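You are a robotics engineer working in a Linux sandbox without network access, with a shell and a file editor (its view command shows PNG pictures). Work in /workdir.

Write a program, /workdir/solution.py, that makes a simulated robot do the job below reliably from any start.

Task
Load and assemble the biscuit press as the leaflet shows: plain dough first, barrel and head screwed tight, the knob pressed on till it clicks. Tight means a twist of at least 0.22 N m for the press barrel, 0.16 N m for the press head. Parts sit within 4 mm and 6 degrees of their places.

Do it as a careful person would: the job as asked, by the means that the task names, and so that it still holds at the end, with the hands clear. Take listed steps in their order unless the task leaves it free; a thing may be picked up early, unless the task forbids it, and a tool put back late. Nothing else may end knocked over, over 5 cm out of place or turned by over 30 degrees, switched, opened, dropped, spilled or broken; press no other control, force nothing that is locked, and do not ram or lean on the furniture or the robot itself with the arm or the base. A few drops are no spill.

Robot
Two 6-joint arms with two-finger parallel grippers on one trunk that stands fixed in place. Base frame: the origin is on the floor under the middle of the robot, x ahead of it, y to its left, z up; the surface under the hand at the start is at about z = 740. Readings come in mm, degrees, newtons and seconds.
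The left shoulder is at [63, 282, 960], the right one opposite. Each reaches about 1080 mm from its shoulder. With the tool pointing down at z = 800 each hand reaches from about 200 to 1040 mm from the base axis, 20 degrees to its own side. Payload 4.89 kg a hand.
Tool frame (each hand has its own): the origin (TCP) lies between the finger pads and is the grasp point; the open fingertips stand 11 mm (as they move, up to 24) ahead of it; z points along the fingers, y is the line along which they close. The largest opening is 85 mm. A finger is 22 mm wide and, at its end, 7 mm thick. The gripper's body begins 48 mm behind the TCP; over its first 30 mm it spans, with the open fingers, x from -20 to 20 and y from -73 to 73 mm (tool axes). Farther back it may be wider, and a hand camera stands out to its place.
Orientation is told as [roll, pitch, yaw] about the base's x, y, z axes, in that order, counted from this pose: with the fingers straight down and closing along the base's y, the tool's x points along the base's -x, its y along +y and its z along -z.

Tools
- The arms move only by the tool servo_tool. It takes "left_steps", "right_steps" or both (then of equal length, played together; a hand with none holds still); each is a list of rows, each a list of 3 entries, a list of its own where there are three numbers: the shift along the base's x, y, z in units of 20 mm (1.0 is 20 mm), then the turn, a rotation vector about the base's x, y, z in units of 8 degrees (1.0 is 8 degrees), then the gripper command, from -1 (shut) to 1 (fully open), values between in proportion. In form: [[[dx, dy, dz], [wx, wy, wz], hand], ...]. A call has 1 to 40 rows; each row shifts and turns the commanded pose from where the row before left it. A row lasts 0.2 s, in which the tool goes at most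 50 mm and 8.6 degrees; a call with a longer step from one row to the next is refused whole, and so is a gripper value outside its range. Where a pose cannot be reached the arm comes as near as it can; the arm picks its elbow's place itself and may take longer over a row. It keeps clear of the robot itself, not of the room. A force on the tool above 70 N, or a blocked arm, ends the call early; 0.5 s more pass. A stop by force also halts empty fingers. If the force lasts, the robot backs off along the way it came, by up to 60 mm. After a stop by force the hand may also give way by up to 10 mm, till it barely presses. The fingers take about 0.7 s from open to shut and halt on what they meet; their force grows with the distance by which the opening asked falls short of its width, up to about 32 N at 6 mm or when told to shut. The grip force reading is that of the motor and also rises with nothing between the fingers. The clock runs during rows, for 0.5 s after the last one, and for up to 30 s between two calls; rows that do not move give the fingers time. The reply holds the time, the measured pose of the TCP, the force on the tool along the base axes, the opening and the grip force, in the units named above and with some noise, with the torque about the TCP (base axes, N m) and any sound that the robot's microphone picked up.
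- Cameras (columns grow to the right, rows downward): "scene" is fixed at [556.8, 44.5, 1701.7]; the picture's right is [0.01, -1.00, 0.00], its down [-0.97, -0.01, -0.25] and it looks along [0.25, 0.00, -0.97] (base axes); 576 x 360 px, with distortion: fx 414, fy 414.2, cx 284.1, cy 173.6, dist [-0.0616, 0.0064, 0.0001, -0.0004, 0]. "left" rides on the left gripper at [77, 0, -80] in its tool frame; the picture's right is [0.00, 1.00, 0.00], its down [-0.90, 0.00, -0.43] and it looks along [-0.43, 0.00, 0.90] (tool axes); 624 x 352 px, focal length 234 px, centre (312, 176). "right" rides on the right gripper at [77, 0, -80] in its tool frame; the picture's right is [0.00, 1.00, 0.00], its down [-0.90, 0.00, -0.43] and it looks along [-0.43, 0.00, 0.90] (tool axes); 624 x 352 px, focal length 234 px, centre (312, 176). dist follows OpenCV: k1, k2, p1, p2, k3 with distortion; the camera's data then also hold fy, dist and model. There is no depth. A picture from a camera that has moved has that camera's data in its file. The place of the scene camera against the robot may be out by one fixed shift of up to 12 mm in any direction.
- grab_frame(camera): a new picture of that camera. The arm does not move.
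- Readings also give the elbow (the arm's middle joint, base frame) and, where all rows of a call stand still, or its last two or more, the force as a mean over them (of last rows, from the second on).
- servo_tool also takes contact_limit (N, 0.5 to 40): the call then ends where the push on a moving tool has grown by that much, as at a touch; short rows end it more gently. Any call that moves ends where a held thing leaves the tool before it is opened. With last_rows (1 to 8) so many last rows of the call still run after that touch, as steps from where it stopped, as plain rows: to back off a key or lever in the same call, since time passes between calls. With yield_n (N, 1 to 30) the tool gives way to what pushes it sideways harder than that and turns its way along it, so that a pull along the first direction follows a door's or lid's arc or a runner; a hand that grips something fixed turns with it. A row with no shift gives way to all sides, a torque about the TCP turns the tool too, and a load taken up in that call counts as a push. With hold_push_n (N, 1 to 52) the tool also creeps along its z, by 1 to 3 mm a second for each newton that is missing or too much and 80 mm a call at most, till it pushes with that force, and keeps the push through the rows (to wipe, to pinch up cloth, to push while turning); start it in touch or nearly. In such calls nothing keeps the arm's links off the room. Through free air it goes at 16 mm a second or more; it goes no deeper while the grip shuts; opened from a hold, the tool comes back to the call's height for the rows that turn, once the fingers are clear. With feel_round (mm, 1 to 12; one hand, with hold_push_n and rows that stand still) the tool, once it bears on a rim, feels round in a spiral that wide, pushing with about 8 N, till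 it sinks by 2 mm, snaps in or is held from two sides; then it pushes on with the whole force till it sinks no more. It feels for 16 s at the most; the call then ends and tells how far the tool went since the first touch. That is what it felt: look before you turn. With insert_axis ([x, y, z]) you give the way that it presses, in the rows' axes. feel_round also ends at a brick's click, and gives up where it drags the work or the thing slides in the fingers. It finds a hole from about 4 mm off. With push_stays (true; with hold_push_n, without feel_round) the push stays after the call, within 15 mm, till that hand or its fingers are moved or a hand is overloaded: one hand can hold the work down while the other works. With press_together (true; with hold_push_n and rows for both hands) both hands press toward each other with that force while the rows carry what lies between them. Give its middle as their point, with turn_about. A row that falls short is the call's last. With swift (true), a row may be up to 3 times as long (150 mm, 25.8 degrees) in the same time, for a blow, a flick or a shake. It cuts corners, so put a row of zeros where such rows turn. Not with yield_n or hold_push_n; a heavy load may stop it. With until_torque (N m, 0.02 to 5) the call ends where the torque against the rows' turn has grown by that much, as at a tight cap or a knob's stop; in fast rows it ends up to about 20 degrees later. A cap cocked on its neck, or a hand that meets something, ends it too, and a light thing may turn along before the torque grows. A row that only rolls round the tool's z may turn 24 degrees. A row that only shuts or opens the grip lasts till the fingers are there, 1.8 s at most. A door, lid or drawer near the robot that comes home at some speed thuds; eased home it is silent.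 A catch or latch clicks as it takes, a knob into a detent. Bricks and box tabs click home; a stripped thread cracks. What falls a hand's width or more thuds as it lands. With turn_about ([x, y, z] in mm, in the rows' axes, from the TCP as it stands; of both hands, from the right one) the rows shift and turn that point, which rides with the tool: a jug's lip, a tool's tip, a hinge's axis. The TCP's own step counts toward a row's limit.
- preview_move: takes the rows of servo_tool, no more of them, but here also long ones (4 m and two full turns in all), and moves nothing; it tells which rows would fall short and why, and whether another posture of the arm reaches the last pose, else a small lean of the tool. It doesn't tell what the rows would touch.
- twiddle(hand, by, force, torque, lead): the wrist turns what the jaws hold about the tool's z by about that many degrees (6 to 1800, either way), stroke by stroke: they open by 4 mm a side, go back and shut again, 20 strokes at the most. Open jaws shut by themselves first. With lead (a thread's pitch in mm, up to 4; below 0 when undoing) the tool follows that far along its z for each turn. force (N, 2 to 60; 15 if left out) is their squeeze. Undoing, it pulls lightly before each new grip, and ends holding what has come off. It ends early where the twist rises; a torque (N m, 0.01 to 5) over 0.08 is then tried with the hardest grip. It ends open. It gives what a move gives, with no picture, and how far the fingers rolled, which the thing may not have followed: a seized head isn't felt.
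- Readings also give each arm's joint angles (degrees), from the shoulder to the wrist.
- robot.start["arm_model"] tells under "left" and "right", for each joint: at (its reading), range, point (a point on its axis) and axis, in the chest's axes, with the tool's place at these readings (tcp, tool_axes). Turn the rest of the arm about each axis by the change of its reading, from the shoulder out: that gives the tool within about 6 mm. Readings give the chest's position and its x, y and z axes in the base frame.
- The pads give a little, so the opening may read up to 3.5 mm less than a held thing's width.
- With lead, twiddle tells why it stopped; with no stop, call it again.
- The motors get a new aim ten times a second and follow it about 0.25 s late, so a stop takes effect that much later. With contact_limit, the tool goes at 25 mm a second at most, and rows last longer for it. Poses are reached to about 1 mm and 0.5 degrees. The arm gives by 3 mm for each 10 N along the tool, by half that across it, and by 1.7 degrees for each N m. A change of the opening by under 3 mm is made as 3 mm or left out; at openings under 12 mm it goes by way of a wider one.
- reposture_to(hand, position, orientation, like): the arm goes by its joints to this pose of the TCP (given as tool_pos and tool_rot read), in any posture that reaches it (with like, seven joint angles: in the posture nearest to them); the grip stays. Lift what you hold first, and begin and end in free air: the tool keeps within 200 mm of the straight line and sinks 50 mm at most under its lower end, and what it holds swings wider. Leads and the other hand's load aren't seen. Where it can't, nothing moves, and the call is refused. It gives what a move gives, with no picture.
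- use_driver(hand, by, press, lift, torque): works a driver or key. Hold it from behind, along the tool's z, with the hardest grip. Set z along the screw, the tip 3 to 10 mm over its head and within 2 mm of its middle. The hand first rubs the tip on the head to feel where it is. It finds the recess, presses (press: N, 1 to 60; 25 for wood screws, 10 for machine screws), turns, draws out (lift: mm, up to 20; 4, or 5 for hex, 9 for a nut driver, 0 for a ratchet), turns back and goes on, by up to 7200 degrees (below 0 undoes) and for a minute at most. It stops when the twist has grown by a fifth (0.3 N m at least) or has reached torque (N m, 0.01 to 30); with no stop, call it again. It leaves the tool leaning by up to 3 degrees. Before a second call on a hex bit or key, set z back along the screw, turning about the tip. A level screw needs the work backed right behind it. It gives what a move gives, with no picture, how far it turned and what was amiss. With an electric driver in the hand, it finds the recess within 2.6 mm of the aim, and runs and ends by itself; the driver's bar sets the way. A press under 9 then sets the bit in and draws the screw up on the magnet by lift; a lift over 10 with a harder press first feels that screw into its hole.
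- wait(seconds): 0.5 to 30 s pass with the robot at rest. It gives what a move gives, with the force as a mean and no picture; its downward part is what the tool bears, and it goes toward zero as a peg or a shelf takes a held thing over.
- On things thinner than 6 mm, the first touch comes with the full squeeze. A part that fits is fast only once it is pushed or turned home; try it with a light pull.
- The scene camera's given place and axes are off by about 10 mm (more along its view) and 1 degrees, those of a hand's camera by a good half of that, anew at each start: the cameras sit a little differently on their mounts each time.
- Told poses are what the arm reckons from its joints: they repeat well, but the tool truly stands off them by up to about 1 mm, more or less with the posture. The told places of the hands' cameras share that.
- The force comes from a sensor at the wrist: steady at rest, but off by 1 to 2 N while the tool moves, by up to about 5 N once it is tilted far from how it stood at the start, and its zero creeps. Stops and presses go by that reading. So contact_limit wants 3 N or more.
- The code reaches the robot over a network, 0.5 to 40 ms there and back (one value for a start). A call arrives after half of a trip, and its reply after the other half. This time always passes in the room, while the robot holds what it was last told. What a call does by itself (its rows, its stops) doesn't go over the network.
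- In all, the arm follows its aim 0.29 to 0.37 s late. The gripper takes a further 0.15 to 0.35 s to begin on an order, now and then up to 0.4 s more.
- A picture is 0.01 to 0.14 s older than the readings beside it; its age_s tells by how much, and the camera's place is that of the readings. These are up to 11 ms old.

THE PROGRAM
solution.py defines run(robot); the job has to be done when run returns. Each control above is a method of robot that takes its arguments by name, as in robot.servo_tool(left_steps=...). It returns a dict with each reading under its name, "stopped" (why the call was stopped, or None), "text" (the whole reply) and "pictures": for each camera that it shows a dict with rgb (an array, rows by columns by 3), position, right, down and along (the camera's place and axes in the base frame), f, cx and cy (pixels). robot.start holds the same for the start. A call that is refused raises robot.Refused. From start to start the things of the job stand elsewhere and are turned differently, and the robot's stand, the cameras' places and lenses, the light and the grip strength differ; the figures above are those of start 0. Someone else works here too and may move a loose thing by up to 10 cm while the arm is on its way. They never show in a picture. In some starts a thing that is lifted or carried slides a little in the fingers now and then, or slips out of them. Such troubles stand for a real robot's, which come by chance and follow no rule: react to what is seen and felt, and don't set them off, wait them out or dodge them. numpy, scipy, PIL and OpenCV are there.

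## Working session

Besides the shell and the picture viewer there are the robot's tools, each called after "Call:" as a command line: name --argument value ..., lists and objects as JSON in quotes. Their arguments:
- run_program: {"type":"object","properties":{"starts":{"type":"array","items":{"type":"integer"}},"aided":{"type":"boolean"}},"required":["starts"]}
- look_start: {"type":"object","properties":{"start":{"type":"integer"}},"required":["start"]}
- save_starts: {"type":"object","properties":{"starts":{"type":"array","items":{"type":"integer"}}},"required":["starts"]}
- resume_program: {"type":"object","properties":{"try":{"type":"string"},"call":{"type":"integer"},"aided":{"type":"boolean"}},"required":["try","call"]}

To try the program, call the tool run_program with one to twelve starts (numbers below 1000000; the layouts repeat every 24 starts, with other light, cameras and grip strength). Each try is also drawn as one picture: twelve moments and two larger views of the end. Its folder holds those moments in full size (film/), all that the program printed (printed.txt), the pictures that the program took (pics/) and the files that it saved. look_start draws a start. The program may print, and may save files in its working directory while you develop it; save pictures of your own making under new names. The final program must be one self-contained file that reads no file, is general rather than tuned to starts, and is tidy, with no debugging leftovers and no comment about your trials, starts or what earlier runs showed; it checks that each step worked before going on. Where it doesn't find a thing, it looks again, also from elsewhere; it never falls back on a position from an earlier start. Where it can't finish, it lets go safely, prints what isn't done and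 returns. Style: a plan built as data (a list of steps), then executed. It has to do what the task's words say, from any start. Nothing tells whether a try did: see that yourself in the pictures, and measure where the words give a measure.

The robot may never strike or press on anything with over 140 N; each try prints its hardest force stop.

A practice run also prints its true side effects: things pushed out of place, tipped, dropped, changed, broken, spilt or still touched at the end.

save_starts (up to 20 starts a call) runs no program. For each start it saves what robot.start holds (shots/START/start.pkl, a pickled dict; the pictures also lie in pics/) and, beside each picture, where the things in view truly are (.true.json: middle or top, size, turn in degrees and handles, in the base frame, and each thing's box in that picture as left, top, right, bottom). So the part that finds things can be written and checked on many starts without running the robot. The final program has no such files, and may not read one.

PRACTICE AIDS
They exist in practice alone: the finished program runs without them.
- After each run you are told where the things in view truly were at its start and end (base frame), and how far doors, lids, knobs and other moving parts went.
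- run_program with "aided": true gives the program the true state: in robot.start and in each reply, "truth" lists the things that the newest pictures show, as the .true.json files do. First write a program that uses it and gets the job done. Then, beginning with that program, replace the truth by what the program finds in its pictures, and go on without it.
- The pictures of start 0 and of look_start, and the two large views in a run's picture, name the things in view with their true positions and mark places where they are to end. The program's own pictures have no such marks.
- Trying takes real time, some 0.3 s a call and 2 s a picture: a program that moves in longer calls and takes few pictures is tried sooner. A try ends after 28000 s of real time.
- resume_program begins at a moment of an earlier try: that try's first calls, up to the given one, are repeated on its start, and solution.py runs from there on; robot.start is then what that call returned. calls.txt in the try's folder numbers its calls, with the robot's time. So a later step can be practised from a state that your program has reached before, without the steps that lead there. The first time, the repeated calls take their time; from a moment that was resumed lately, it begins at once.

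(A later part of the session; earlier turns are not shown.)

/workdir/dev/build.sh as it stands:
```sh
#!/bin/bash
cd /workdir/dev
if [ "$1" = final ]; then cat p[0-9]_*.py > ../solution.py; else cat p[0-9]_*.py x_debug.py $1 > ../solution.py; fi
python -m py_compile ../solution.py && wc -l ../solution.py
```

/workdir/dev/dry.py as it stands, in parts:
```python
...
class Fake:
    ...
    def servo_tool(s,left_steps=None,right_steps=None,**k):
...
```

```bash
cd /workdir; for s in 2 3 10; do echo "=== $s"; grep "cocoa\|plain\|piston\| w 3[1-7]\.\| w 0.0" runs/031_start$s/log.txt | grep -v "search\|== end\|truth moved\|picked" | cut -c1-190 ; done; ls runs/031_start3; head -c 1500 runs/031_start3/calls.txt
```

```text
=== 2
[176 t248]     l 18 [0.0, 0.0, -34.86] {'contact_limit': 3} [775.4, -1.8, 794.5] F [0.6, -1.0, 0.8] T -0.02 w 0.0 34.8 in row 18 (left hand): the force on the tool changed by as much as  []
[178 t250]     l 3 [0.0, 0.0, -4.26] {'contact_limit': 3} [775.3, -1.8, 794.5] F [0.3, -1.1, 1.1] T -0.02 w 0.0 34.7 in row 3 (left hand): the force on the tool changed by as much as w []
[293 t438] pick plain right [668.35, -37.75, 792.56] yaw 0 slant 0 lean 0.0 open 56.6 cost 1.0
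[313 t458]   load plain pic 45 seen-exp [-1.55, -0.02, 2.01] [0.01, -2.04, 0.0] true-exp [-0.79, -0.48, 0.5] 0 col [(82, 87)]
[318 t464]   load plain pic 46 seen-exp [-1.95, -0.02, 2.74] [0.01, -2.51, 0.0] true-exp [-0.4, 0.02, 0.69] 0 col [(36, 39)]
[320 t468]     r 9 [0.0, 0.0, -17.28] {'contact_limit': 3} [775.6, -2.9, 897.7] F [-0.1, 0.1, -0.2] T 0.0 w 33.1 3.4  []
[334 t486] pick cocoa right [672.9, -204.2, 792.56] yaw 0 slant 0 lean 0.0 open 56.6 cost 1.01
[346 t500]   load cocoa pic 51 seen-exp [-1.43, -0.01, 2.78] [0.01, -1.95, 0.0] true-exp [0.28, 0.2, 0.5] 0 col [(77, 88)]
[351 t506]   load cocoa pic 52 seen-exp [-1.42, -0.01, 2.81] [0.0, -1.92, 0.0] true-exp [0.78, -0.27, -0.5] 0 col [(29, 36)]
[355 t512]     r 10 [0.0, 0.0, -18.08] {'contact_limit': 3} [775.5, -3.3, 897.0] F [-0.3, 0.0, -0.7] T -0.01 w 33.1 3.9  []
[369 t528] pick piston right [772.06, -136.82, 792.24] yaw 0 slant 0 lean 0.0 open 38.0 cost 0.91
[379 t541]   load piston pic 57 seen-exp [-0.34, 0.05, 0.43] [0.01, -0.73, 0.0] true-exp [0.12, -0.17, 0.0] 0 col [(80, 88)]
[384 t547]   load piston pic 58 seen-exp [0.14, 0.1, 0.09] [-0.0, -0.63, -0.0] true-exp [0.19, 0.15, -0.4] 1 col [(9, 9)]
[393 t561]     r 16 [0.0, 0.0, -30.6] {'contact_limit': 3} [776.3, -3.1, 889.0] F [-0.5, -0.5, 0.8] T 0.0 w 0.0 35.8 in row 16 (right hand): the force on the tool changed by as much as []
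[395 t564]     r 2 [0.0, 0.0, -2.9] {'contact_limit': 3} [776.6, -3.0, 888.3] F [0.0, 0.2, 1.0] T 0.0 w 0.0 36.2 in row 2 (right hand): the force on the tool changed by as much as  []
[397 t566] touch piston -1.67
=== 3
[60 t100] pick cocoa right [727.2, 6.11, 792.56] yaw 0 slant 0 lean 0.0 open 56.6 cost 1.01
[70 t115]     r 1 [0.0, 0.0, 0.0] {} [728.0, 6.3, 792.0] F [0.0, -0.5, -0.2] T -0.01 w 32.8 0.1 in row 1 (right hand): the held thing left the tool; the commanded  []
[73 t117]   load cocoa pic 15 seen-exp [-1.2, -0.01, 3.58] [-0.0, -2.22, -0.0] true-exp [0.88, -0.22, 0.5] 0 col [(76, 88)]
[78 t124]   load cocoa pic 16 seen-exp [-1.37, -0.01, 3.74] [0.01, -2.47, 0.0] true-exp [1.09, 0.68, -0.1] 0 col [(75, 88)]
[81 t127]     r 5 [0.0, 0.0, -9.03] {'contact_limit': 3} [756.2, -190.9, 791.8] F [-0.4, -0.5, 1.5] T 0.0 w 33.2 1.2  []
[83 t130] set down cocoa [756.06, -190.83, 751.7] 0.14
[198 t285]     l 18 [0.0, 0.0, -35.22] {'contact_limit': 3} [746.9, 1.7, 795.4] F [0.3, 0.0, 0.7] T 0.02 w 0.0 33.0 in row 17 (left hand): the force on the tool changed by as much as  []
[200 t287]     l 3 [0.0, 0.0, -5.22] {'contact_limit': 3} [746.9, 1.7, 795.4] F [-0.3, 0.3, 1.0] T 0.03 w 0.0 32.8 in row 3 (left hand): the force on the tool changed by as much as w []
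[318 t478] pick plain right [961.72, -69.53, 792.0] yaw 0 slant 16 lean 16.0 open 56.6 cost 17.31
[330 t493]   load plain pic 46 seen-exp [-1.45, -0.01, 3.31] [-0.0, 0.41, 0.0] true-exp [0.82, 0.36, 0.28] 0 col [(77, 90)]
[336 t501]   load plain pic 47 seen-exp [-0.53, -0.01, 2.27] [0.0, -0.08, -0.0] true-exp [0.95, -0.03, -0.38] 0 col [(54, 63)]
[339 t506]     r 10 [0.0, 0.0, -18.27] {'contact_limit': 3} [744.5, 0.7, 896.2] F [-0.5, -0.4, -0.5] T 0.0 w 32.5 4.3  []
[354 t524] pick cocoa right [754.74, -193.04, 792.56] yaw 0 slant 0 lean 0.0 open 56.6 cost 0.99
[368 t540]   load cocoa pic 52 seen-exp [-2.4, -0.0, 2.79] [0.01, -3.17, 0.0] true-exp [-0.72, -0.11, 0.5] 0 col [(71, 85)]
[373 t546]   load cocoa pic 53 seen-exp [-2.44, 0.0, 2.77] [-0.0, -2.99, -0.0] true-exp [0.1, -0.23, -0.6] 0 col [(47, 51)]
[383 t557]     r 9 [0.0, 0.0, -17.12] {'contact_limit': 3} [747.3, 0.2, 897.5] F [-0.1, 0.4, -0.2] T -0.02 w 32.5 0.2  []
[396 t572] pick piston right [753.72, -92.03, 792.23] yaw -30 slant 0 lean 0.0 open 38.0 cost 1.53
[408 t588]   load piston pic 58 seen-exp [-0.84, -0.02, 1.26] [0.01, -1.29, -0.0] true-exp [0.88, -0.6, -0.0] 0 col [(78, 85)]
[413 t594]   load piston pic 59 seen-exp [-0.74, -0.01, 1.38] [-0.02, -0.41, 0.0] true-exp [1.23, -0.0, -0.3] 1 col [(36, 44)]
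[425 t610]     r 16 [0.0, 0.0, -30.38] {'contact_limit': 3} [746.8, 0.1, 889.5] F [-0.3, 0.5, 1.0] T -0.01 w 0.0 34.3 in row 16 (right hand): the force on the tool changed by as much as []
[427 t612]     r 2 [0.0, 0.0, -3.48] {'contact_limit': 3} [746.7, 0.3, 889.0] F [-0.4, 0.5, 0.8] T -0.01 w 0.0 34.3 in row 2 (right hand): the force on the tool changed by as much as  []
[429 t615] touch piston -1.05
[1039 t1438]     l 6 [0.0, 0.0, 70.0] {} [734.0, 184.7, 843.9] F [0.1, -0.2, 0.5] T -0.01 w 0.0 34.4 in row 6 (left hand): the held thing left the tool; the commanded p []
=== 10
[184 t255]     l 18 [0.0, 0.0, -35.26] {'contact_limit': 3} [778.6, -17.9, 794.1] F [-0.6, -0.2, 1.2] T 0.0 w 0.0 23.2 in row 18 (left hand): the force on the tool changed by as much as  []
[186 t258]     l 2 [0.0, 0.0, -3.86] {'contact_limit': 3} [778.5, -18.0, 794.1] F [-0.9, 0.1, 1.6] T 0.01 w 0.0 22.8 in row 2 (left hand): the force on the tool changed by as much as w []
[358 t542] pick plain right [690.73, -93.6, 792.56] yaw 0 slant 0 lean 0.0 open 56.6 cost 1.03
[368 t556]     r 1 [0.0, 0.0, 0.0] {} [689.9, -93.6, 792.5] F [0.1, -0.7, 1.0] T 0.02 w 35.9 12.3 in row 1 (right hand): the held thing left the tool; the commanded  []
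[371 t558]   load plain pic 59 seen-exp [-2.09, 0.01, 1.71] [0.0, -2.89, -0.0] true-exp [-0.02, 0.74, 0.49] 0 col [(83, 87)]
[376 t564]   load plain pic 60 seen-exp [-2.41, -0.03, 2.24] [0.0, -3.49, -0.0] true-exp [-0.55, 0.89, -0.0] 0 col [(55, 56)]
[386 t574]     r 9 [0.0, 0.0, -17.03] {'contact_limit': 3} [778.7, -19.0, 897.2] F [-0.8, -0.2, 0.1] T 0.02 w 33.6 3.0  []
[402 t598] pick cocoa left [710.38, 30.21, 792.56] yaw -15 slant 0 lean 0.0 open 56.6 cost 1.32
[420 t618]     l 1 [0.0, 0.0, 0.0] {} [710.7, 29.9, 792.3] F [0.0, 0.1, -0.2] T 0.01 w 32.8 0.9 in row 1 (left hand): the held thing left the tool; the commanded p []
[423 t620]   load cocoa pic 65 seen-exp [-1.36, -0.0, 2.73] [-0.0, -2.13, -0.0] true-exp [0.81, -0.11, -0.5] 0 col [(69, 78)]
[428 t626]   load cocoa pic 66 seen-exp [-1.24, 0.01, 2.8] [-0.01, -2.01, -0.0] true-exp [0.53, 0.39, -0.2] 0 col [(47, 53)]
[438 t637]     l 9 [0.0, 0.0, -16.77] {'contact_limit': 3} [778.0, -18.4, 897.1] F [-0.1, 0.5, -0.4] T 0.01 w 32.8 0.9  []
[454 t659] pick piston right [758.26, -150.2, 792.24] yaw 0 slant 0 lean 0.0 open 38.0 cost 0.91
[460 t669]     r 9 [0.26, -0.0, -35.46] {'contact_limit': 5} [758.4, -150.1, 792.9] F [-0.1, -0.3, 0.5] T 0.02 w 37.6 0.1  []
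[468 t675]   load piston pic 71 seen-exp [0.03, -0.06, 0.9] [0.02, -0.82, 0.0] true-exp [0.78, 0.99, 0.0] 0 col [(76, 84)]
[473 t682]   load piston pic 72 seen-exp [0.14, 0.01, 0.93] [0.02, -0.3, 0.0] true-exp [1.41, 0.53, 0.11] 0 col [(42, 43)]
[487 t700]     r 16 [0.0, 0.0, -30.8] {'contact_limit': 3} [777.5, -19.4, 889.1] F [-0.4, 0.8, 0.1] T 0.01 w 0.0 26.9 in row 16 (right hand): the force on the tool changed by as much as []
[489 t702]     r 2 [0.0, 0.0, -3.4] {'contact_limit': 3} [777.4, -19.3, 888.7] F [-0.1, 0.7, 2.8] T 0.01 w 0.0 22.8 in row 2 (right hand): the force on the tool changed by as much as  []
[491 t705] touch piston -1.4
calls.txt
film
film.png
log.txt
pics
pics.pkl
printed.txt
solution.py
1 1.1 s servo_tool
2 2.3 s servo_tool
3 3.4 s servo_tool
4 5.2 s servo_tool
5 6.0 s servo_tool
6 6.0 s grab_frame
7 9.2 s servo_tool
8 10.3 s servo_tool
9 11.1 s servo_tool
10 11.1 s grab_frame
11 16.1 s servo_tool
12 17.0 s servo_tool
13 17.0 s grab_frame
14 19.0 s servo_tool
15 20.2 s servo_tool
16 21.1 s servo_tool
17 21.1 s grab_frame
18 21.9 s servo_tool
19 26.3 s servo_tool
20 27.2 s servo_tool
21 27.2 s grab_frame
22 28.4 s servo_tool
23 30.6 s servo_tool
24 31.5 s servo_tool
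25 33.5 s servo_tool
26 34.3 s servo_tool
27 34.3 s grab_frame
28 37.6 s servo_tool
29 38.6 s servo_tool
30 39.4 s servo_tool
31 39.4 s grab_frame
32 44.5 s servo_tool
33 45.3 s servo_tool
34 45.3 s grab_frame
35 47.3 s servo_tool
36 48.6 s servo_tool
37 49.4 s servo_tool
38 49.4 s grab_frame
39 50.3 s servo_tool
40 54.7 s servo_tool
41 55.5 s servo_tool
42 55.5 s grab_frame
43 70.5 s servo_tool
44 72.5 s servo_tool
45 75.5 s servo_tool
46 77.5 s servo_tool
47 78.3 s servo_tool
48 78.3 s grab_frame
49 82.8 s servo_tool
50 83.6 s servo_tool
51 84.4 s servo_tool
52 84.4 s grab_frame
53 86.4 s servo_tool
54 92.6 s servo_tool
55 93.9 s servo_tool
56 94.7 s servo_tool
57 94.7 s grab_frame
58 99.1 s servo_tool
59 100.0 s servo_tool
60 100.0 s grab_frame
61 102.4 s servo_tool
62 105.2 s servo_tool
63 106.0 s servo_tool
64 106.0 s grab_frame
65 107.2 s servo_tool
66 109.8 s servo_tool
67 110.6 s servo_tool
68 111.8 s servo_tool
69 113.0 s servo_tool
70 115.1 s servo_tool
71 116.5 s servo_tool
72 117.3 s s
```

```bash
cd /workdir/dev; cat > x_t1.py <<'E'

def run(robot):
    def g(w,n=1):
        r=robot.servo_tool(left_steps=[[[0,0,0],[0,0,0],w/42.5-1]]*n)
        print(w,round(r['time_s'],1),r['left_gripper_width'],r['left_grasp_force'],r['left_contact_force'],(r['stopped'] or '')[20:60],[l for l in r['text'].splitlines() if 'heard' in l]); return r
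    print(robot.start['left_gripper_width'],robot.start['left_tool_pos'])
    for w in (43.1,37.1,32.4,32.4,32.4,50): g(w)
E
./build.sh x_t1.py
```

```text
1767 ../solution.py
```

Call:
resume_program --try "031_start7" --call 319

```text
start 7: the program ran to its end; ended at 487 s after 6 calls; force stops 0; side effects: press plain broken; picture: runs/032_start7/film.png
truly, at the start (base frame, mm): biscuit press foot middle [868.0, 98.0, 765.0], turned 103.0 degrees; star disc middle [848.0, 348.0, 793.0], turned -89.0 degrees; plain dough log middle [751.0, 384.0, 769.0], turned 31.0 degrees; cocoa dough log middle [690.0, -31.0, 769.0], turned -4.0 degrees; press piston middle [676.0, 102.0, 765.0], turned -158.0 degrees; press rod middle [849.0, 278.0, 813.0], turned -89.0 degrees; press barrel middle [770.0, 227.0, 802.0], turned -89.0 degrees; press head middle [677.0, 191.0, 765.0], turned 58.0 degrees; press knob middle [850.0, -87.0, 764.0], turned -45.0 degrees; door lever middle [489.0, 772.0, 1021.0], turned to -0.0 degrees (shut 0.0, open 40.0); beech holder middle [849.0, 318.0, 772.0], turned -89.0 degrees; green prep board middle [811.0, 158.0, 746.0], turned -89.0 degrees
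truly, at the end (base frame, mm): biscuit press foot middle [775.0, -2.0, 765.0], turned 96.0 degrees; star disc middle [775.0, -2.0, 769.0], turned -97.0 degrees; plain dough log middle [751.0, 384.0, 769.0], turned 31.0 degrees; cocoa dough log middle [690.0, -31.0, 769.0], turned -4.0 degrees; press piston middle [676.0, 102.0, 765.0], turned -158.0 degrees; press rod middle [849.0, 278.0, 813.0], turned -89.0 degrees; press barrel middle [775.0, -2.0, 820.0], turned 46.0 degrees; press head middle [677.0, 191.0, 765.0], turned 58.0 degrees; press knob middle [850.0, -87.0, 764.0], turned -45.0 degrees; beech holder middle [849.0, 318.0, 772.0], turned -89.0 degrees; green prep board middle [811.0, 158.0, 746.0], turned -89.0 degrees
truly, parts that move: door lever turns from 0 (shut) to 40 (open) degrees: -0 at the start, -0 to -0 on the way, -0 at the end; door turns from 0 (shut) to 100 (open) degrees: 0 at the start, 0 to 0 on the way, 0 at the end
57.1 [751.5, 384.0, 792.5]
43.1 480.2 43.2 0.2 [-0.9, 0.1, 0.1]  []
37.1 481.3 37.7 1.2 [-0.8, 0.1, 0.3]  []
32.4 483.6 33.1 0.2 [-0.6, 0.1, 0.2] ft hand): the held thing left the tool;  []
32.4 484.5 33.1 0.5 [-0.9, 0.0, 0.4]  []
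32.4 485.4 33.1 1.2 [-1.0, 0.3, -0.1]  []
50 486.6 49.9 0.0 [-0.7, 0.3, 0.4]  []
```

```bash
cd /workdir/dev; cat > x_t1.py <<'E'

def run(robot):
    def g(w,n=1,d=0):
        r=robot.servo_tool(left_steps=[[[0,0,d],[0,0,0],w/42.5-1]]*n)
        print(w,round(r['time_s'],1),r['left_gripper_width'],r['left_grasp_force'],r['left_contact_force'],(r['stopped'] or '')[20:60],[l for l in r['text'].splitlines() if 'heard' in l]); return r
    for w in (43.1,37.1): g(w)
    for k in range(5): r=g(32.4,1,0.01*(-1)**k)
    print(r['text'])
    for w in (36,39,42,38.5,35.4,32.3,50): g(w)
E
./build.sh x_t1.py
```

```text
1769 ../solution.py
```

Call:
resume_program --try "031_start7" --call 319

```text
start 7: the program ran to its end; ended at 498 s after 14 calls; force stops 0; side effects: press plain broken; picture: runs/033_start7/film.png
truly, at the start (base frame, mm): biscuit press foot middle [868.0, 98.0, 765.0], turned 103.0 degrees; star disc middle [848.0, 348.0, 793.0], turned -89.0 degrees; plain dough log middle [751.0, 384.0, 769.0], turned 31.0 degrees; cocoa dough log middle [690.0, -31.0, 769.0], turned -4.0 degrees; press piston middle [676.0, 102.0, 765.0], turned -158.0 degrees; press rod middle [849.0, 278.0, 813.0], turned -89.0 degrees; press barrel middle [770.0, 227.0, 802.0], turned -89.0 degrees; press head middle [677.0, 191.0, 765.0], turned 58.0 degrees; press knob middle [850.0, -87.0, 764.0], turned -45.0 degrees; door lever middle [489.0, 772.0, 1021.0], turned to -0.0 degrees (shut 0.0, open 40.0); beech holder middle [849.0, 318.0, 772.0], turned -89.0 degrees; green prep board middle [811.0, 158.0, 746.0], turned -89.0 degrees
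truly, at the end (base frame, mm): biscuit press foot middle [775.0, -2.0, 765.0], turned 96.0 degrees; star disc middle [775.0, -2.0, 769.0], turned -97.0 degrees; plain dough log middle [751.0, 384.0, 769.0], turned 31.0 degrees; cocoa dough log middle [690.0, -31.0, 769.0], turned -4.0 degrees; press piston middle [676.0, 102.0, 765.0], turned -158.0 degrees; press rod middle [849.0, 278.0, 813.0], turned -89.0 degrees; press barrel middle [775.0, -2.0, 820.0], turned 46.0 degrees; press head middle [677.0, 191.0, 765.0], turned 58.0 degrees; press knob middle [850.0, -87.0, 764.0], turned -45.0 degrees; beech holder middle [849.0, 318.0, 772.0], turned -89.0 degrees; green prep board middle [811.0, 158.0, 746.0], turned -89.0 degrees
truly, parts that move: door lever turns from 0 (shut) to 40 (open) degrees: -0 at the start, -0 to -0 on the way, -0 at the end
43.1 480.2 43.2 0.2 [-0.9, 0.1, 0.1]  []
37.1 481.3 37.7 1.2 [-0.8, 0.1, 0.3]  []
32.4 483.6 33.1 0.1 [-0.6, 0.2, 0.0] ft hand): the held thing left the tool;  []
32.4 484.5 33.1 1.0 [-0.6, 0.2, 0.5]  []
32.4 485.4 33.1 1.4 [-0.8, 0.4, 0.1]  []
32.4 486.2 33.1 1.2 [-0.3, 0.4, 0.2]  []
32.4 487.1 33.1 1.5 [-0.6, 0.0, 0.1]  []
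time_s: 487.1
left_tool_pos: [750.5, 383.9, 792.3]
left_tool_rot: [0.1, 0.0, 0.0]
left_contact_force: [-0.6, 0.0, 0.1]
left_torque: [-0.03, -0.09, 0.01]
left_gripper_width: 33.1
left_grasp_force: 1.5
left_joint angles: [-8.1, 40.4, 0.0, 89.0, 129.5, 90.1, -8.1]
left_elbow: [334.0, 452.0, 1283.0]
right_tool_pos: [500.4, -293.2, 1060.1]
right_tool_rot: [-0.1, 0.2, 0.0]
right_contact_force: [-0.4, -0.3, -0.2]
right_torque: [0.04, -0.06, -0.01]
right_gripper_width: 85.3
right_grasp_force: 0.1
right_joint angles: [-0.8, -6.0, 0.0, 107.8, 101.7, 90.1, -0.8]
right_elbow: [16.2, -412.2, 1383.0]
left joints allow a turn about the tool's z of: [160.0, -180.0]
chest position: [-0.1, -0.1, 959.9]
chest axes: [[1.0, 0.0, 0.0], [0.0, 1.0, 0.0], [0.0, 0.0, 1.0]]
36 488.7 36.0 0.1 [-0.5, 0.4, 0.6]  []
39 490.3 39.1 0.2 [-0.6, 0.2, 0.2]  []
42 491.8 42.0 0.1 [-1.0, 0.4, 0.2]  []
38.5 493.4 39.1 0.1 [-0.8, 0.3, 0.1]  []
35.4 495.0 35.1 0.1 [-0.7, 0.4, 0.3]  []
32.3 496.5 32.5 1.4 [-0.6, 0.3, 0.6]  []
50 498.0 50.5 0.1 [-0.8, 0.4, 0.3]  []
```

```bash
cd /workdir/dev; cat > x_t1.py <<'E'

def run(robot):
    def g(w,n=1,d=0):
        r=robot.servo_tool(left_steps=[[[0,0,0],[0,0,d],w/42.5-1]]*n)
        print(w,round(r['time_s'],1),r['left_gripper_width'],r['left_grasp_force'],(r['stopped'] or '')[20:60],[l for l in r['text'].splitlines() if 'heard' in l]); return r
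    for w in (43.1,37.1): g(w)
    for k in range(6): r=g(32.4,1,0.3*(-1)**k)
    for k in range(2): r=g(32.4)
    for w in (50,): g(w)
E
./build.sh x_t1.py
```

```text
1769 ../solution.py
```

Call:
resume_program --try "031_start7" --call 319

```text
start 7: the program ran to its end; ended at 490 s after 11 calls; force stops 0; side effects: none; picture: runs/034_start7/film.png
truly, at the start (base frame, mm): biscuit press foot middle [868.0, 98.0, 765.0], turned 103.0 degrees; star disc middle [848.0, 348.0, 793.0], turned -89.0 degrees; plain dough log middle [751.0, 384.0, 769.0], turned 31.0 degrees; cocoa dough log middle [690.0, -31.0, 769.0], turned -4.0 degrees; press piston middle [676.0, 102.0, 765.0], turned -158.0 degrees; press rod middle [849.0, 278.0, 813.0], turned -89.0 degrees; press barrel middle [770.0, 227.0, 802.0], turned -89.0 degrees; press head middle [677.0, 191.0, 765.0], turned 58.0 degrees; press knob middle [850.0, -87.0, 764.0], turned -45.0 degrees; door lever middle [489.0, 772.0, 1021.0], turned to -0.0 degrees (shut 0.0, open 40.0); beech holder middle [849.0, 318.0, 772.0], turned -89.0 degrees; green prep board middle [811.0, 158.0, 746.0], turned -89.0 degrees
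truly, at the end (base frame, mm): biscuit press foot middle [775.0, -2.0, 765.0], turned 96.0 degrees; star disc middle [775.0, -2.0, 769.0], turned -97.0 degrees; plain dough log middle [750.0, 384.0, 769.0], turned 30.0 degrees; cocoa dough log middle [690.0, -31.0, 769.0], turned -4.0 degrees; press piston middle [676.0, 102.0, 765.0], turned -158.0 degrees; press rod middle [849.0, 278.0, 813.0], turned -89.0 degrees; press barrel middle [775.0, -2.0, 820.0], turned 46.0 degrees; press head middle [677.0, 191.0, 765.0], turned 58.0 degrees; press knob middle [850.0, -87.0, 764.0], turned -45.0 degrees; beech holder middle [849.0, 318.0, 772.0], turned -89.0 degrees; green prep board middle [811.0, 158.0, 746.0], turned -89.0 degrees
truly, parts that move: door lever turns from 0 (shut) to 40 (open) degrees: -0 at the start, -0 to -0 on the way, -0 at the end
43.1 480.2 43.2 0.2  []
37.1 481.3 37.7 1.2  []
32.4 482.9 32.8 3.9  []
32.4 483.8 32.8 3.3  []
32.4 484.7 33.1 4.1  []
32.4 485.5 32.8 4.3  []
32.4 486.4 33.1 4.0  []
32.4 487.3 32.8 4.0  []
32.4 488.2 33.1 4.4  []
32.4 489.1 33.1 4.1  []
50 490.4 49.6 0.1  []
```

```bash
cd /workdir; ls runs | tr '\n' ' '; for r in runs/02[6-9]_* runs/01[3-5]_*; do echo "== $r"; grep -h -i "w 3[0-9]\.\|w 4[0-3]\.\|asked" $r/log.txt $r/printed.txt 2>/dev/null | cut -c1-170 | head -24; done
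```

```text
003_start0 004_start0 005_start2 006_start2 007_start2 008_start2 009_start2 010_start2 011_start2 012_start2 013_start2 014_start2 015_start2 016_start2 017_start2 018_start2 019_start22 020_start22 021_start100 021_start105 021_start112 021_start96 022_start101 022_start102 022_start103 022_start104 022_start106 022_start107 022_start108 022_start97 022_start98 022_start99 023_start109 023_start110 023_start111 023_start113 023_start114 023_start115 023_start116 023_start117 023_start118 023_start119 024_start0 025_start0 026_start0 026_start2 027_start0 028_start0 028_start1 028_start2 029_start2 030_start1 030_start2 030_start3 030_start4 031_start10 031_start2 031_start3 031_start7 032_start7 033_start7 034_start7 == runs/026_start0
== runs/026_start2
== runs/027_start0
== runs/028_start0
[330 t490]     l 32 [0.0, 0.0, 0.0] {'hold_push_n': 12.0, 'until_torque': 0.15} [718.2, -6.3, 856.1] F [0.3, -0.2, -0.1] T -0.01 w 48.8 31.4 in row 16 (left hand): the to
[402 t597] picked w 33.7 in hand [3.89, -0.0, 41.37] [-0.14, 0.0, -0.99]
[409 t608]     l 10 [0.0, 0.0, -18.24] {'contact_limit': 3} [717.3, -6.6, 897.1] F [-1.8, -0.2, 0.4] T 0.01 w 33.7 2.6  []
== runs/028_start1
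== runs/028_start2
[252 t353]     l 32 [0.0, 0.0, 0.0] {'hold_push_n': 12.0, 'until_torque': 0.15} [781.0, -1.2, 855.7] F [-0.4, 0.7, 2.3] T -0.01 w 48.6 43.9 in row 15 (left hand): the tor
[320 t453]     r 6 [0.0, 0.0, 70.0] {} [667.4, -37.7, 862.1] F [0.4, 0.2, -0.7] T -0.02 w 34.6 0.0 in row 6 (right hand): the held thing left the tool; the commanded  []
[321 t454] picked w 34.6 in hand [0.41, -0.0, 40.81] [-0.0, 0.0, -1.0]
[328 t462]     r 7 [0.0, 0.0, -13.78] {'contact_limit': 3} [781.2, -1.1, 897.0] F [0.2, 0.1, 0.1] T 0.0 w 34.6 0.0  []
[411 t576] picked w 35.0 in hand [-0.77, 0.0, 40.8] [0.0, -0.0, -1.0]
[425 t590]     r 9 [0.0, 0.0, -17.06] {'contact_limit': 3} [780.1, -1.2, 897.6] F [-0.1, 0.0, -0.2] T 0.0 w 35.0 1.2  []
== runs/029_start2
== runs/013_start2
   TXT stopped in row 7 (left hand): the force on the tool changed by as much as was asked; the commanded pose now lies on the row's line, as far along as the tool got
r 43 298.4 p [668.6, -38.0, 792.7] r [-0.4, -0.2, 0.6] F [0.1, 0.0, 0.1] T [-0.01, 0.01, -0.01] w 43.3 gf 0.0
r plain 299.4 p [668.6, -38.0, 792.7] r [-0.4, -0.2, 0.6] F [0.1, -0.1, 0.2] T [0.0, 0.0, 0.0] w 39.1 gf 0.1
r still 300.7 p [668.6, -38.0, 792.7] r [-0.4, -0.2, 0.6] F [0.1, 0.0, 0.0] T [0.0, 0.0, 0.0] w 39.1 gf 0.0
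r still 303.3 p [668.5, -38.1, 812.3] r [-0.4, -0.2, 0.6] F [0.1, -0.1, -0.4] T [0.01, 0.01, -0.01] w 39.1 gf 0.1
r  311.2 p [762.1, -7.2, 893.0] r [-0.3, -0.1, 0.1] F [0.1, 0.3, 1.0] T [-0.08, 0.01, 0.0] w 39.1 gf 0.0
   TXT stopped in row 13 (right hand): the force on the tool changed by as much as was asked; the commanded pose now lies on the row's line, as far along as the tool got
r still 312.4 p [762.1, -7.2, 893.1] r [-0.4, -0.1, 0.1] F [-0.3, 0.2, 0.9] T [-0.06, -0.02, -0.01] w 39.1 gf 0.1
r 43 322.7 p [672.9, -204.0, 792.2] r [0.3, 0.3, 0.1] F [0.3, 0.1, -0.3] T [-0.01, 0.04, -0.02] w 43.3 gf 0.0
   TXT stopped in row 7 (right hand): the force on the tool changed by as much as was asked; the commanded pose now lies on the row's line, as far along as the tool got
== runs/014_start2
r 38.5 299.4 p [668.4, -38.1, 792.6] r [-0.4, -0.2, 0.6] F [0.1, 0.0, 0.3] T [0.0, 0.0, -0.01] w 38.4 gf 0.1
r 38 306.5 p [668.4, -38.1, 792.7] r [-0.4, -0.2, 0.6] F [0.1, 0.3, 0.5] T [-0.05, 0.03, 0.01] w 38.4 gf 0.2
r 37 314.0 p [668.3, -38.1, 792.9] r [-0.4, -0.2, 0.6] F [0.1, 0.2, 0.5] T [-0.03, 0.02, 0.01] w 35.7 gf 1.0
r 36 322.0 p [668.9, -38.2, 792.3] r [-0.4, -0.2, 0.4] F [0.2, 0.2, 0.3] T [-0.05, 0.03, 0.0] w 36.5 gf 0.0
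r 35 329.1 p [668.8, -38.1, 792.6] r [-0.4, -0.2, 0.4] F [-0.2, 0.0, 0.2] T [-0.03, -0.03, 0.01] w 35.0 gf 0.9
r 34 336.2 p [669.2, -37.8, 793.0] r [-0.4, -0.2, 0.4] F [-0.1, 0.0, 0.5] T [-0.01, -0.03, 0.0] w 34.6 gf 1.2
r 33 344.1 p [669.0, -37.9, 792.2] r [-0.4, -0.2, 0.5] F [-0.3, 0.4, 0.8] T [-0.06, 0.0, 0.0] w 36.1 gf 7.9
r  345.6 p [669.0, -37.9, 792.4] r [-0.4, -0.2, 0.5] F [0.1, 0.1, 0.3] T [-0.02, 0.02, 0.0] w 33.1 gf 2.5
== runs/015_start2
r plain 300.9 p [668.4, -38.1, 793.0] r [-0.4, -0.2, 0.6] F [0.1, 0.2, 1.1] T [-0.02, -0.02, 0.0] w 33.8 gf 2.0
r still 302.1 p [668.4, -38.1, 793.0] r [-0.4, -0.2, 0.6] F [0.1, -0.3, 1.2] T [0.04, -0.02, -0.01] w 33.8 gf 2.1
r still 304.7 p [668.9, -38.3, 812.6] r [-0.4, -0.2, 0.6] F [0.0, 0.3, -0.7] T [-0.07, 0.0, -0.02] w 33.8 gf 2.0
r  310.9 p [763.4, -6.4, 893.5] r [-0.2, 0.2, -0.1] F [-0.4, 0.0, 1.1] T [0.01, -0.02, -0.01] w 33.8 gf 2.6
   TXT stopped in row 12 (right hand): the force on the tool changed by as much as was asked; the commanded pose now lies on the row's line, as far along as the tool got
r cocoa 325.1 p [673.1, -203.8, 793.1] r [0.0, 0.1, -0.1] F [0.1, 0.1, 1.0] T [-0.02, 0.01, 0.0] w 33.4 gf 3.1
r still 326.3 p [673.1, -203.8, 793.1] r [0.0, 0.1, 0.0] F [0.0, 0.0, 0.9] T [-0.02, -0.01, 0.0] w 33.8 gf 2.5
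r still 328.9 p [673.1, -203.8, 812.4] r [0.0, 0.1, 0.0] F [0.3, 0.2, -1.2] T [-0.03, 0.04, -0.03] w 33.8 gf 3.0
r  337.4 p [762.6, -6.8, 893.7] r [0.0, 0.1, 0.0] F [0.2, 0.4, 0.8] T [-0.05, 0.0, 0.0] w 33.8 gf 2.4
   TXT stopped in row 13 (right hand): the force on the tool changed by as much as was asked; the commanded pose now lies on the row's line, as far along as the tool got
   TXT stopped in row 16 (right hand): the force on the tool changed by as much as was asked; the commanded pose now lies on the row's line, as far along as the tool got
   TXT stopped in row 12 (left hand): the force on the tool changed by as much as was asked; the commanded pose now lies on the row's line, as far along as the tool got
   TXT stopped in row 5 (left hand): the force on the tool changed by as much as was asked; the commanded pose now lies on the row's line, as far along as the tool got
   TXT stopped in row 15 (left hand): the torque grew by the amount asked; the commanded pose is now the measured one
```

```bash
cd /workdir/dev; cat > x_t1.py <<'E'

def run(robot):
    T=[robot.start['time_s']]
    def f(r):
        s=f"{r['time_s']-T[0]:.1f}s w{r['left_gripper_width']} f{r['left_grasp_force']}"+('!' if r['stopped'] else ''); T[0]=r['time_s']; return s
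    def g(w,n=1,d=0): return f(robot.servo_tool(left_steps=[[[0,0,d],[0,0,0],w/42.5-1]]*n))
    def wt(): return f(robot.wait(seconds=0.5))
    for w in (38,37.5,37,36.5,36,35.5,35):
      for d in (0,0.06):
        g(43.1,1,-d); g(43.1,3)
        print(w,d,g(w,1,d),'|',wt(),'|',wt(),'|',wt(),'|',wt())
    g(50)
E
./build.sh x_t1.py
```

```text
1772 ../solution.py
```

Call:
resume_program --try "031_start7" --call 319

```text
start 7: the program ran to its end; ended at 594 s after 99 calls; force stops 0; side effects: none; picture: runs/035_start7/film.png
truly, at the start (base frame, mm): biscuit press foot middle [868.0, 98.0, 765.0], turned 103.0 degrees; star disc middle [848.0, 348.0, 793.0], turned -89.0 degrees; plain dough log middle [751.0, 384.0, 769.0], turned 31.0 degrees; cocoa dough log middle [690.0, -31.0, 769.0], turned -4.0 degrees; press piston middle [676.0, 102.0, 765.0], turned -158.0 degrees; press rod middle [849.0, 278.0, 813.0], turned -89.0 degrees; press barrel middle [770.0, 227.0, 802.0], turned -89.0 degrees; press head middle [677.0, 191.0, 765.0], turned 58.0 degrees; press knob middle [850.0, -87.0, 764.0], turned -45.0 degrees; door lever middle [489.0, 772.0, 1021.0], turned to -0.0 degrees (shut 0.0, open 40.0); beech holder middle [849.0, 318.0, 772.0], turned -89.0 degrees; green prep board middle [811.0, 158.0, 746.0], turned -89.0 degrees
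truly, at the end (base frame, mm): biscuit press foot middle [775.0, -2.0, 765.0], turned 96.0 degrees; star disc middle [775.0, -2.0, 769.0], turned -97.0 degrees; plain dough log middle [751.0, 384.0, 769.0], turned 30.0 degrees; cocoa dough log middle [690.0, -31.0, 769.0], turned -4.0 degrees; press piston middle [676.0, 102.0, 765.0], turned -158.0 degrees; press rod middle [849.0, 278.0, 813.0], turned -89.0 degrees; press barrel middle [775.0, -2.0, 820.0], turned 46.0 degrees; press head middle [677.0, 191.0, 765.0], turned 58.0 degrees; press knob middle [850.0, -87.0, 764.0], turned -45.0 degrees; beech holder middle [849.0, 318.0, 772.0], turned -89.0 degrees; green prep board middle [811.0, 158.0, 746.0], turned -89.0 degrees
truly, parts that move: door lever turns from 0 (shut) to 40 (open) degrees: -0 at the start, -0 to -0 on the way, -0 at the end
38 0 1.3s w38.3 f0.7 | 1.0s w38.3 f0.3 | 1.0s w38.3 f1.0 | 1.0s w38.3 f0.9 | 1.0s w38.3 f1.3
38 0.06 1.5s w38.3 f0.3 | 1.1s w38.3 f0.8 | 1.0s w38.3 f0.0 | 1.0s w38.3 f0.1 | 1.0s w38.3 f0.4
37.5 0 1.1s w38.0 f1.2 | 1.0s w38.0 f0.7 | 1.1s w38.0 f1.2 | 1.0s w38.0 f0.8 | 1.0s w38.0 f1.1
37.5 0.06 1.6s w38.0 f1.5 | 1.0s w38.3 f1.7 | 1.0s w38.3 f0.8 | 1.0s w38.0 f1.4 | 1.0s w38.3 f1.0
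37 0 1.5s w37.7 f1.1 | 1.0s w37.7 f0.7 | 1.0s w37.7 f1.2 | 1.0s w37.7 f1.1 | 1.0s w37.7 f1.2
37 0.06 1.6s w35.7 f1.4 | 1.0s w35.7 f1.1 | 1.0s w35.7 f1.6 | 1.0s w35.7 f1.0 | 1.0s w35.7 f1.3
36.5 0 1.3s w36.8 f0.9 | 1.0s w36.8 f0.7 | 1.0s w36.8 f0.9 | 1.0s w36.8 f0.8 | 1.0s w36.8 f0.4
36.5 0.06 1.7s w37.7 f2.5! | 1.0s w36.8 f0.5 | 1.0s w36.8 f0.9 | 1.0s w36.8 f1.1 | 1.0s w36.8 f1.3
36 0 1.1s w36.5 f1.0 | 1.0s w36.5 f1.1 | 1.0s w36.5 f1.3 | 1.0s w36.5 f0.7 | 1.0s w36.5 f1.3
36 0.06 1.5s w36.5 f0.7 | 1.0s w36.5 f0.6 | 1.0s w36.5 f0.9 | 1.0s w36.5 f1.2 | 1.1s w36.5 f1.2
35.5 0 1.3s w36.0 f1.0 | 1.0s w36.0 f0.7 | 1.0s w36.0 f1.0 | 1.0s w36.0 f1.5 | 1.0s w36.0 f1.1
35.5 0.06 1.6s w35.1 f0.1 | 1.0s w35.7 f1.0 | 1.0s w35.7 f0.5 | 1.0s w35.7 f0.9 | 1.0s w35.7 f1.0
35 0 1.3s w35.1 f1.9 | 1.0s w35.1 f1.3 | 1.0s w35.1 f1.2 | 1.1s w35.1 f0.8 | 1.0s w35.1 f1.6
35 0.06 1.6s w35.7 f1.4 | 1.0s w35.7 f1.6 | 1.0s w35.7 f1.7 | 1.0s w35.7 f1.5 | 1.0s w35.7 f1.4
```

```bash
cd /workdir/dev; cat > x_t1.py <<'E'

def run(robot):
    T=[robot.start['time_s']]
    def f(r):
        s=f"{r['time_s']-T[0]:.1f}/{r['left_gripper_width']}/{r['left_grasp_force']}"+('!' if r['stopped'] else ''); T[0]=r['time_s']; return s
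    def g(w,n=1,d=0): return f(robot.servo_tool(left_steps=[[[0,0,d],[0,0,0],w/42.5-1]]*n))
    for w in (34.6,34.3,34,33.7,33.4):
      out=[]
      for k in range(12):
        g(43.1); 
        if k%2: g(w+3.6)
        a=g(w)
        if '!' in a: a+='>'+g(w,4)
        out.append(a)
      print(w,*out)
    g(50)
E
./build.sh x_t1.py
```

```text
1776 ../solution.py
```

Call:
resume_program --try "031_start7" --call 319

```text
start 7: the program ran to its end; ended at 682 s after 152 calls; force stops 0; side effects: press plain broken; picture: runs/036_start7/film.png
truly, at the start (base frame, mm): biscuit press foot middle [868.0, 98.0, 765.0], turned 103.0 degrees; star disc middle [848.0, 348.0, 793.0], turned -89.0 degrees; plain dough log middle [751.0, 384.0, 769.0], turned 31.0 degrees; cocoa dough log middle [690.0, -31.0, 769.0], turned -4.0 degrees; press piston middle [676.0, 102.0, 765.0], turned -158.0 degrees; press rod middle [849.0, 278.0, 813.0], turned -89.0 degrees; press barrel middle [770.0, 227.0, 802.0], turned -89.0 degrees; press head middle [677.0, 191.0, 765.0], turned 58.0 degrees; press knob middle [850.0, -87.0, 764.0], turned -45.0 degrees; door lever middle [489.0, 772.0, 1021.0], turned to -0.0 degrees (shut 0.0, open 40.0); beech holder middle [849.0, 318.0, 772.0], turned -89.0 degrees; green prep board middle [811.0, 158.0, 746.0], turned -89.0 degrees
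truly, at the end (base frame, mm): biscuit press foot middle [775.0, -2.0, 765.0], turned 96.0 degrees; star disc middle [775.0, -2.0, 769.0], turned -97.0 degrees; plain dough log middle [751.0, 384.0, 769.0], turned 29.0 degrees; cocoa dough log middle [690.0, -31.0, 769.0], turned -4.0 degrees; press piston middle [676.0, 102.0, 765.0], turned -158.0 degrees; press rod middle [849.0, 278.0, 813.0], turned -89.0 degrees; press barrel middle [775.0, -2.0, 820.0], turned 46.0 degrees; press head middle [677.0, 191.0, 765.0], turned 58.0 degrees; press knob middle [850.0, -87.0, 764.0], turned -45.0 degrees; beech holder middle [849.0, 318.0, 772.0], turned -89.0 degrees; green prep board middle [811.0, 158.0, 746.0], turned -89.0 degrees
truly, parts that move: door lever turns from 0 (shut) to 40 (open) degrees: -0 at the start, -0 to -0 on the way, -0 at the end
34.6 2.0/35.7/1.8 1.3/35.1/1.4 2.4/35.1/2.2 1.1/35.1/1.8 2.1/31.3/20.6 1.5/34.8/1.0 1.3/34.8/1.3 1.6/35.1/0.9 1.3/35.7/0.9 1.6/34.8/1.0 1.3/34.8/1.0 1.6/35.1/0.7
34.3 1.2/34.5/0.4 1.3/34.8/1.1 1.3/35.1/0.6 1.5/34.5/1.5 1.3/34.8/0.9 1.5/34.8/0.8 1.3/35.1/1.7 1.5/34.5/0.9 1.3/34.8/1.2 1.5/35.1/0.2 1.3/34.5/0.9 1.6/34.8/1.0
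34 1.9/34.5/0.0!>1.5/34.5/0.5 1.6/34.5/0.1 1.3/34.5/0.2 1.5/33.9/1.2 1.3/33.9/0.8 1.3/34.5/0.6 1.2/34.5/0.8 1.6/34.5/0.0 1.2/34.5/0.0 1.6/34.5/0.0 1.3/34.5/0.1 1.6/33.9/0.6
33.7 1.3/34.5/0.7 1.6/34.5/1.2 1.3/33.6/1.2 1.5/33.9/0.6 1.3/34.5/1.0 1.5/33.6/1.0 1.3/33.9/0.9 1.1/33.9/1.1 1.3/34.5/0.4 1.6/33.6/1.0 1.2/33.9/0.9 1.3/34.5/0.6
33.4 1.1/33.6/1.1 1.5/33.6/0.9 1.3/33.9/0.8 1.5/33.1/0.5 1.3/33.6/1.3 1.3/33.9/0.2 1.2/33.9/0.7 1.6/33.6/1.0 1.3/33.6/0.9 1.6/33.9/1.2 1.1/34.5/0.8 1.6/33.6/0.5
```

```bash
cd /workdir; cut -c1-150 runs/014_start2/printed.txt | grep -v TXT | head -50; grep -n "def run" -A25 runs/014_start2/solution.py | tail -28
```

```text
r 38.5 299.4 p [668.4, -38.1, 792.6] r [-0.4, -0.2, 0.6] F [0.1, 0.0, 0.3] T [0.0, 0.0, -0.01] w 38.4 gf 0.1
   gf 0.2 38.4
   up gf 0.1 [0.4, 0.1, -0.5]
   TRUE {'name': 'plain dough log', 'centre': [669.0, -38.0, 769.0], 'yaw': 25.0, 'tilt': 0, 'foot_top_z': [752.0, 787.0]}
r 38 306.5 p [668.4, -38.1, 792.7] r [-0.4, -0.2, 0.6] F [0.1, 0.3, 0.5] T [-0.05, 0.03, 0.01] w 38.4 gf 0.2
   gf 0.0 38.4
   up gf 0.1 [0.7, 0.3, 0.0]
   TRUE {'name': 'plain dough log', 'centre': [669.0, -38.0, 769.0], 'yaw': 25.0, 'tilt': 0, 'foot_top_z': [752.0, 787.0]}
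r 37 314.0 p [668.3, -38.1, 792.9] r [-0.4, -0.2, 0.6] F [0.1, 0.2, 0.5] T [-0.03, 0.02, 0.01] w 35.7 gf 1.0
   gf 0.9 35.7
   up gf 1.5 [0.1, 0.2, -1.2]
   TRUE {'name': 'plain dough log', 'centre': [668.0, -38.0, 777.0], 'yaw': 25.0, 'tilt': 0, 'foot_top_z': [759.0, 795.0]}
r 36 322.0 p [668.9, -38.2, 792.3] r [-0.4, -0.2, 0.4] F [0.2, 0.2, 0.3] T [-0.05, 0.03, 0.0] w 36.5 gf 0.0
   gf 1.2 36.9
   up gf 0.0 [0.2, 0.2, -0.9]
   TRUE {'name': 'plain dough log', 'centre': [669.0, -38.0, 777.0], 'yaw': 25.0, 'tilt': 0, 'foot_top_z': [760.0, 795.0]}
r 35 329.1 p [668.8, -38.1, 792.6] r [-0.4, -0.2, 0.4] F [-0.2, 0.0, 0.2] T [-0.03, -0.03, 0.01] w 35.0 gf 0.9
   gf 0.9 35.3
   up gf 0.8 [0.6, 0.2, -1.2]
   TRUE {'name': 'plain dough log', 'centre': [669.0, -38.0, 777.0], 'yaw': 25.0, 'tilt': 0, 'foot_top_z': [760.0, 795.0]}
r 34 336.2 p [669.2, -37.8, 793.0] r [-0.4, -0.2, 0.4] F [-0.1, 0.0, 0.5] T [-0.01, -0.03, 0.0] w 34.6 gf 1.2
   gf 1.1 34.6
   up gf 1.5 [0.0, 0.0, -0.9]
   TRUE {'name': 'plain dough log', 'centre': [669.0, -38.0, 777.0], 'yaw': 25.0, 'tilt': 0, 'foot_top_z': [759.0, 795.0]}
r 33 344.1 p [669.0, -37.9, 792.2] r [-0.4, -0.2, 0.5] F [-0.3, 0.4, 0.8] T [-0.06, 0.0, 0.0] w 36.1 gf 7.9
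r  345.6 p [669.0, -37.9, 792.4] r [-0.4, -0.2, 0.5] F [0.1, 0.1, 0.3] T [-0.02, 0.02, 0.0] w 33.1 gf 2.5
   gf 2.5 33.1
   up gf 2.6 [-0.1, 0.3, -0.9]
   TRUE {'name': 'plain dough log', 'centre': [669.0, -38.0, 777.0], 'yaw': 26.0, 'tilt': 0, 'foot_top_z': [760.0, 795.0]}
69:def run(robot):
70-    R=Arm(robot,'right')
71-    for w in (38.5,38,37,36,35,34,33):
72-        R.grip(w,str(w)); rep=R.still(3,tag=''); print('   gf',rep['right_grasp_force'],rep['right_gripper_width'])
73-        R.dz(8,step=4); rep=R.still(4,tag=''); print('   up gf',rep['right_grasp_force'],rep['right_contact_force']); show(robot,['plain'],'right'); R.snap('w%d'%w); R.dz(-8,step=4); R.grip(45)
```

```bash
cd /workdir/dev; cat > x_t1.py <<'E'

def run(robot):
    T=[robot.start['time_s']]; W=[0]
    def f(r):
        s=f"{r['time_s']-T[0]:.1f}/{r['left_gripper_width']}/{r['left_grasp_force']}"+('!' if r['stopped'] else ''); T[0]=r['time_s']; W[0]=r['left_gripper_width']; return s
    def g(w,n=1,d=0): return f(robot.servo_tool(left_steps=[[[0,0,d],[0,0,0],w/42.5-1]]*n))
    print('free air')
    for ch in (0.6,1.0,1.3,1.6,1.9,2.2,2.6):
        g(70); out=[str(W[0])]
        for k in range(6):
            a=W[0]-ch; out.append(f'[{a:.1f}]'+g(a)+' '+g(a,3).split('/')[1])
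        print(ch,*out)
    print('dough')
    for k in range(10):
        g(44.5); out=[str(W[0])]
        for k in range(3):
            a=W[0]-1.9; out.append(f'[{a:.1f}]'+g(a))
        print(*out,g(a,5))
    g(50)
E
./build.sh x_t1.py
```

```text
1779 ../solution.py
```

Call:
resume_program --try "031_start7" --call 319

```text
start 7: the program ran to its end; ended at 638 s after 142 calls; force stops 0; side effects: none; picture: runs/037_start7/film.png
truly, at the start (base frame, mm): biscuit press foot middle [868.0, 98.0, 765.0], turned 103.0 degrees; star disc middle [848.0, 348.0, 793.0], turned -89.0 degrees; plain dough log middle [751.0, 384.0, 769.0], turned 31.0 degrees; cocoa dough log middle [690.0, -31.0, 769.0], turned -4.0 degrees; press piston middle [676.0, 102.0, 765.0], turned -158.0 degrees; press rod middle [849.0, 278.0, 813.0], turned -89.0 degrees; press barrel middle [770.0, 227.0, 802.0], turned -89.0 degrees; press head middle [677.0, 191.0, 765.0], turned 58.0 degrees; press knob middle [850.0, -87.0, 764.0], turned -45.0 degrees; door lever middle [489.0, 772.0, 1021.0], turned to -0.0 degrees (shut 0.0, open 40.0); beech holder middle [849.0, 318.0, 772.0], turned -89.0 degrees; green prep board middle [811.0, 158.0, 746.0], turned -89.0 degrees
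truly, at the end (base frame, mm): biscuit press foot middle [775.0, -2.0, 765.0], turned 96.0 degrees; star disc middle [775.0, -2.0, 769.0], turned -97.0 degrees; plain dough log middle [751.0, 384.0, 769.0], turned 31.0 degrees; cocoa dough log middle [690.0, -31.0, 769.0], turned -4.0 degrees; press piston middle [676.0, 102.0, 765.0], turned -158.0 degrees; press rod middle [849.0, 278.0, 813.0], turned -89.0 degrees; press barrel middle [775.0, -2.0, 820.0], turned 46.0 degrees; press head middle [677.0, 191.0, 765.0], turned 58.0 degrees; press knob middle [850.0, -87.0, 764.0], turned -45.0 degrees; beech holder middle [849.0, 318.0, 772.0], turned -89.0 degrees; green prep board middle [811.0, 158.0, 746.0], turned -89.0 degrees
truly, parts that move: door lever turns from 0 (shut) to 40 (open) degrees: -0 at the start, -0 to -0 on the way, -0 at the end
free air
0.6 69.9 [69.3]0.9/69.9/0.0 69.9 [69.3]0.9/69.9/0.2 69.9 [69.3]0.9/69.9/0.0 69.9 [69.3]0.8/69.9/0.0 69.9 [69.3]0.9/69.9/0.0 69.9 [69.3]0.9/69.9/0.0 69.9
1.0 69.9 [68.9]0.8/69.9/0.0 69.9 [68.9]0.9/69.9/0.0 69.9 [68.9]0.9/69.9/0.0 69.9 [68.9]0.9/69.9/0.0 69.9 [68.9]0.8/69.9/0.0 69.9 [68.9]0.9/69.9/0.2 69.9
1.3 69.9 [68.6]0.9/69.9/0.0 69.9 [68.6]0.9/69.9/0.0 69.9 [68.6]0.9/69.9/0.1 69.9 [68.6]0.9/69.9/0.1 69.9 [68.6]0.9/69.9/0.1 69.9 [68.6]0.8/69.9/0.0 69.9
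1.6 69.9 [68.3]0.9/69.9/0.1 69.9 [68.3]0.9/69.9/0.0 69.9 [68.3]0.8/69.9/0.0 69.9 [68.3]0.9/69.9/0.1 69.9 [68.3]0.9/69.9/0.1 69.9 [68.3]0.9/69.9/0.1 69.9
1.9 69.9 [68.0]1.6/67.3/0.0 67.3 [65.4]0.9/67.3/0.1 67.3 [65.4]0.8/67.3/0.1 67.3 [65.4]0.9/67.3/0.1 67.3 [65.4]0.9/67.3/0.2 67.3 [65.4]0.9/67.3/0.0 67.3
2.2 69.9 [67.7]1.6/67.3/0.0 67.3 [65.1]0.9/67.3/0.0 67.3 [65.1]0.9/67.3/0.0 67.3 [65.1]0.9/67.3/0.1 67.3 [65.1]0.9/67.3/0.0 67.3 [65.1]0.8/67.3/0.1 67.3
2.6 69.9 [67.3]1.6/67.3/0.0 67.3 [64.7]1.5/64.1/0.2 64.1 [61.5]1.6/61.2/0.1 61.2 [58.6]1.5/58.0/0.0 58.0 [55.4]1.6/55.1/0.1 55.1 [52.5]1.5/51.9/0.0 51.9
dough
44.4 [42.5]0.9/44.4/0.1 [42.5]0.9/44.4/0.2 [42.5]0.9/44.4/0.0 1.6/44.4/0.0
44.4 [42.5]0.9/44.4/0.1 [42.5]0.9/44.4/0.0 [42.5]0.9/44.4/0.0 1.7/44.4/0.1
44.4 [42.5]0.8/44.4/0.1 [42.5]0.9/44.4/0.1 [42.5]0.9/44.4/0.0 1.7/44.4/0.0
44.4 [42.5]0.9/44.4/0.0 [42.5]0.9/44.4/0.0 [42.5]0.9/44.4/0.2 1.7/44.4/0.0
44.4 [42.5]0.9/44.4/0.1 [42.5]0.9/44.4/0.1 [42.5]0.9/44.4/0.1 1.7/44.4/0.1
44.4 [42.5]0.9/44.4/0.1 [42.5]0.8/44.4/0.1 [42.5]0.9/44.4/0.0 1.7/44.4/0.0
44.4 [42.5]0.9/44.4/0.1 [42.5]0.9/44.4/0.1 [42.5]0.9/44.4/0.2 1.6/44.4/0.1
44.4 [42.5]0.9/44.4/0.0 [42.5]0.9/44.4/0.1 [42.5]0.9/44.4/0.1 1.7/44.4/0.1
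44.4 [42.5]0.8/44.4/0.0 [42.5]0.9/44.4/0.1 [42.5]0.9/44.4/0.0 1.7/44.4/0.2
44.4 [42.5]0.9/44.4/0.1 [42.5]0.9/44.4/0.1 [42.5]0.9/44.4/0.0 1.6/44.4/0.0
```

```bash
cd /workdir/dev; cat > x_t1.py <<'E'

def run(robot):
    T=[robot.start['time_s']]; W=[0]
    def f(r):
        s=f"{r['time_s']-T[0]:.1f}/{r['left_gripper_width']}/{r['left_grasp_force']}"+('!' if r['stopped'] else ''); T[0]=r['time_s']; W[0]=r['left_gripper_width']; return s
    def g(w,n=1,d=0): return f(robot.servo_tool(left_steps=[[[0,0,d],[0,0,0],w/42.5-1]]*n))
    for top in (44,43.5,43,42.5):
      for k in range(8):
        g(top); out=[]
        for j in range(3): out.append(g(top-3*j-2.1))
        print(top-9,*out,g(top-8.1,5))
    g(50)
E
./build.sh x_t1.py
```

```text
1772 ../solution.py
```

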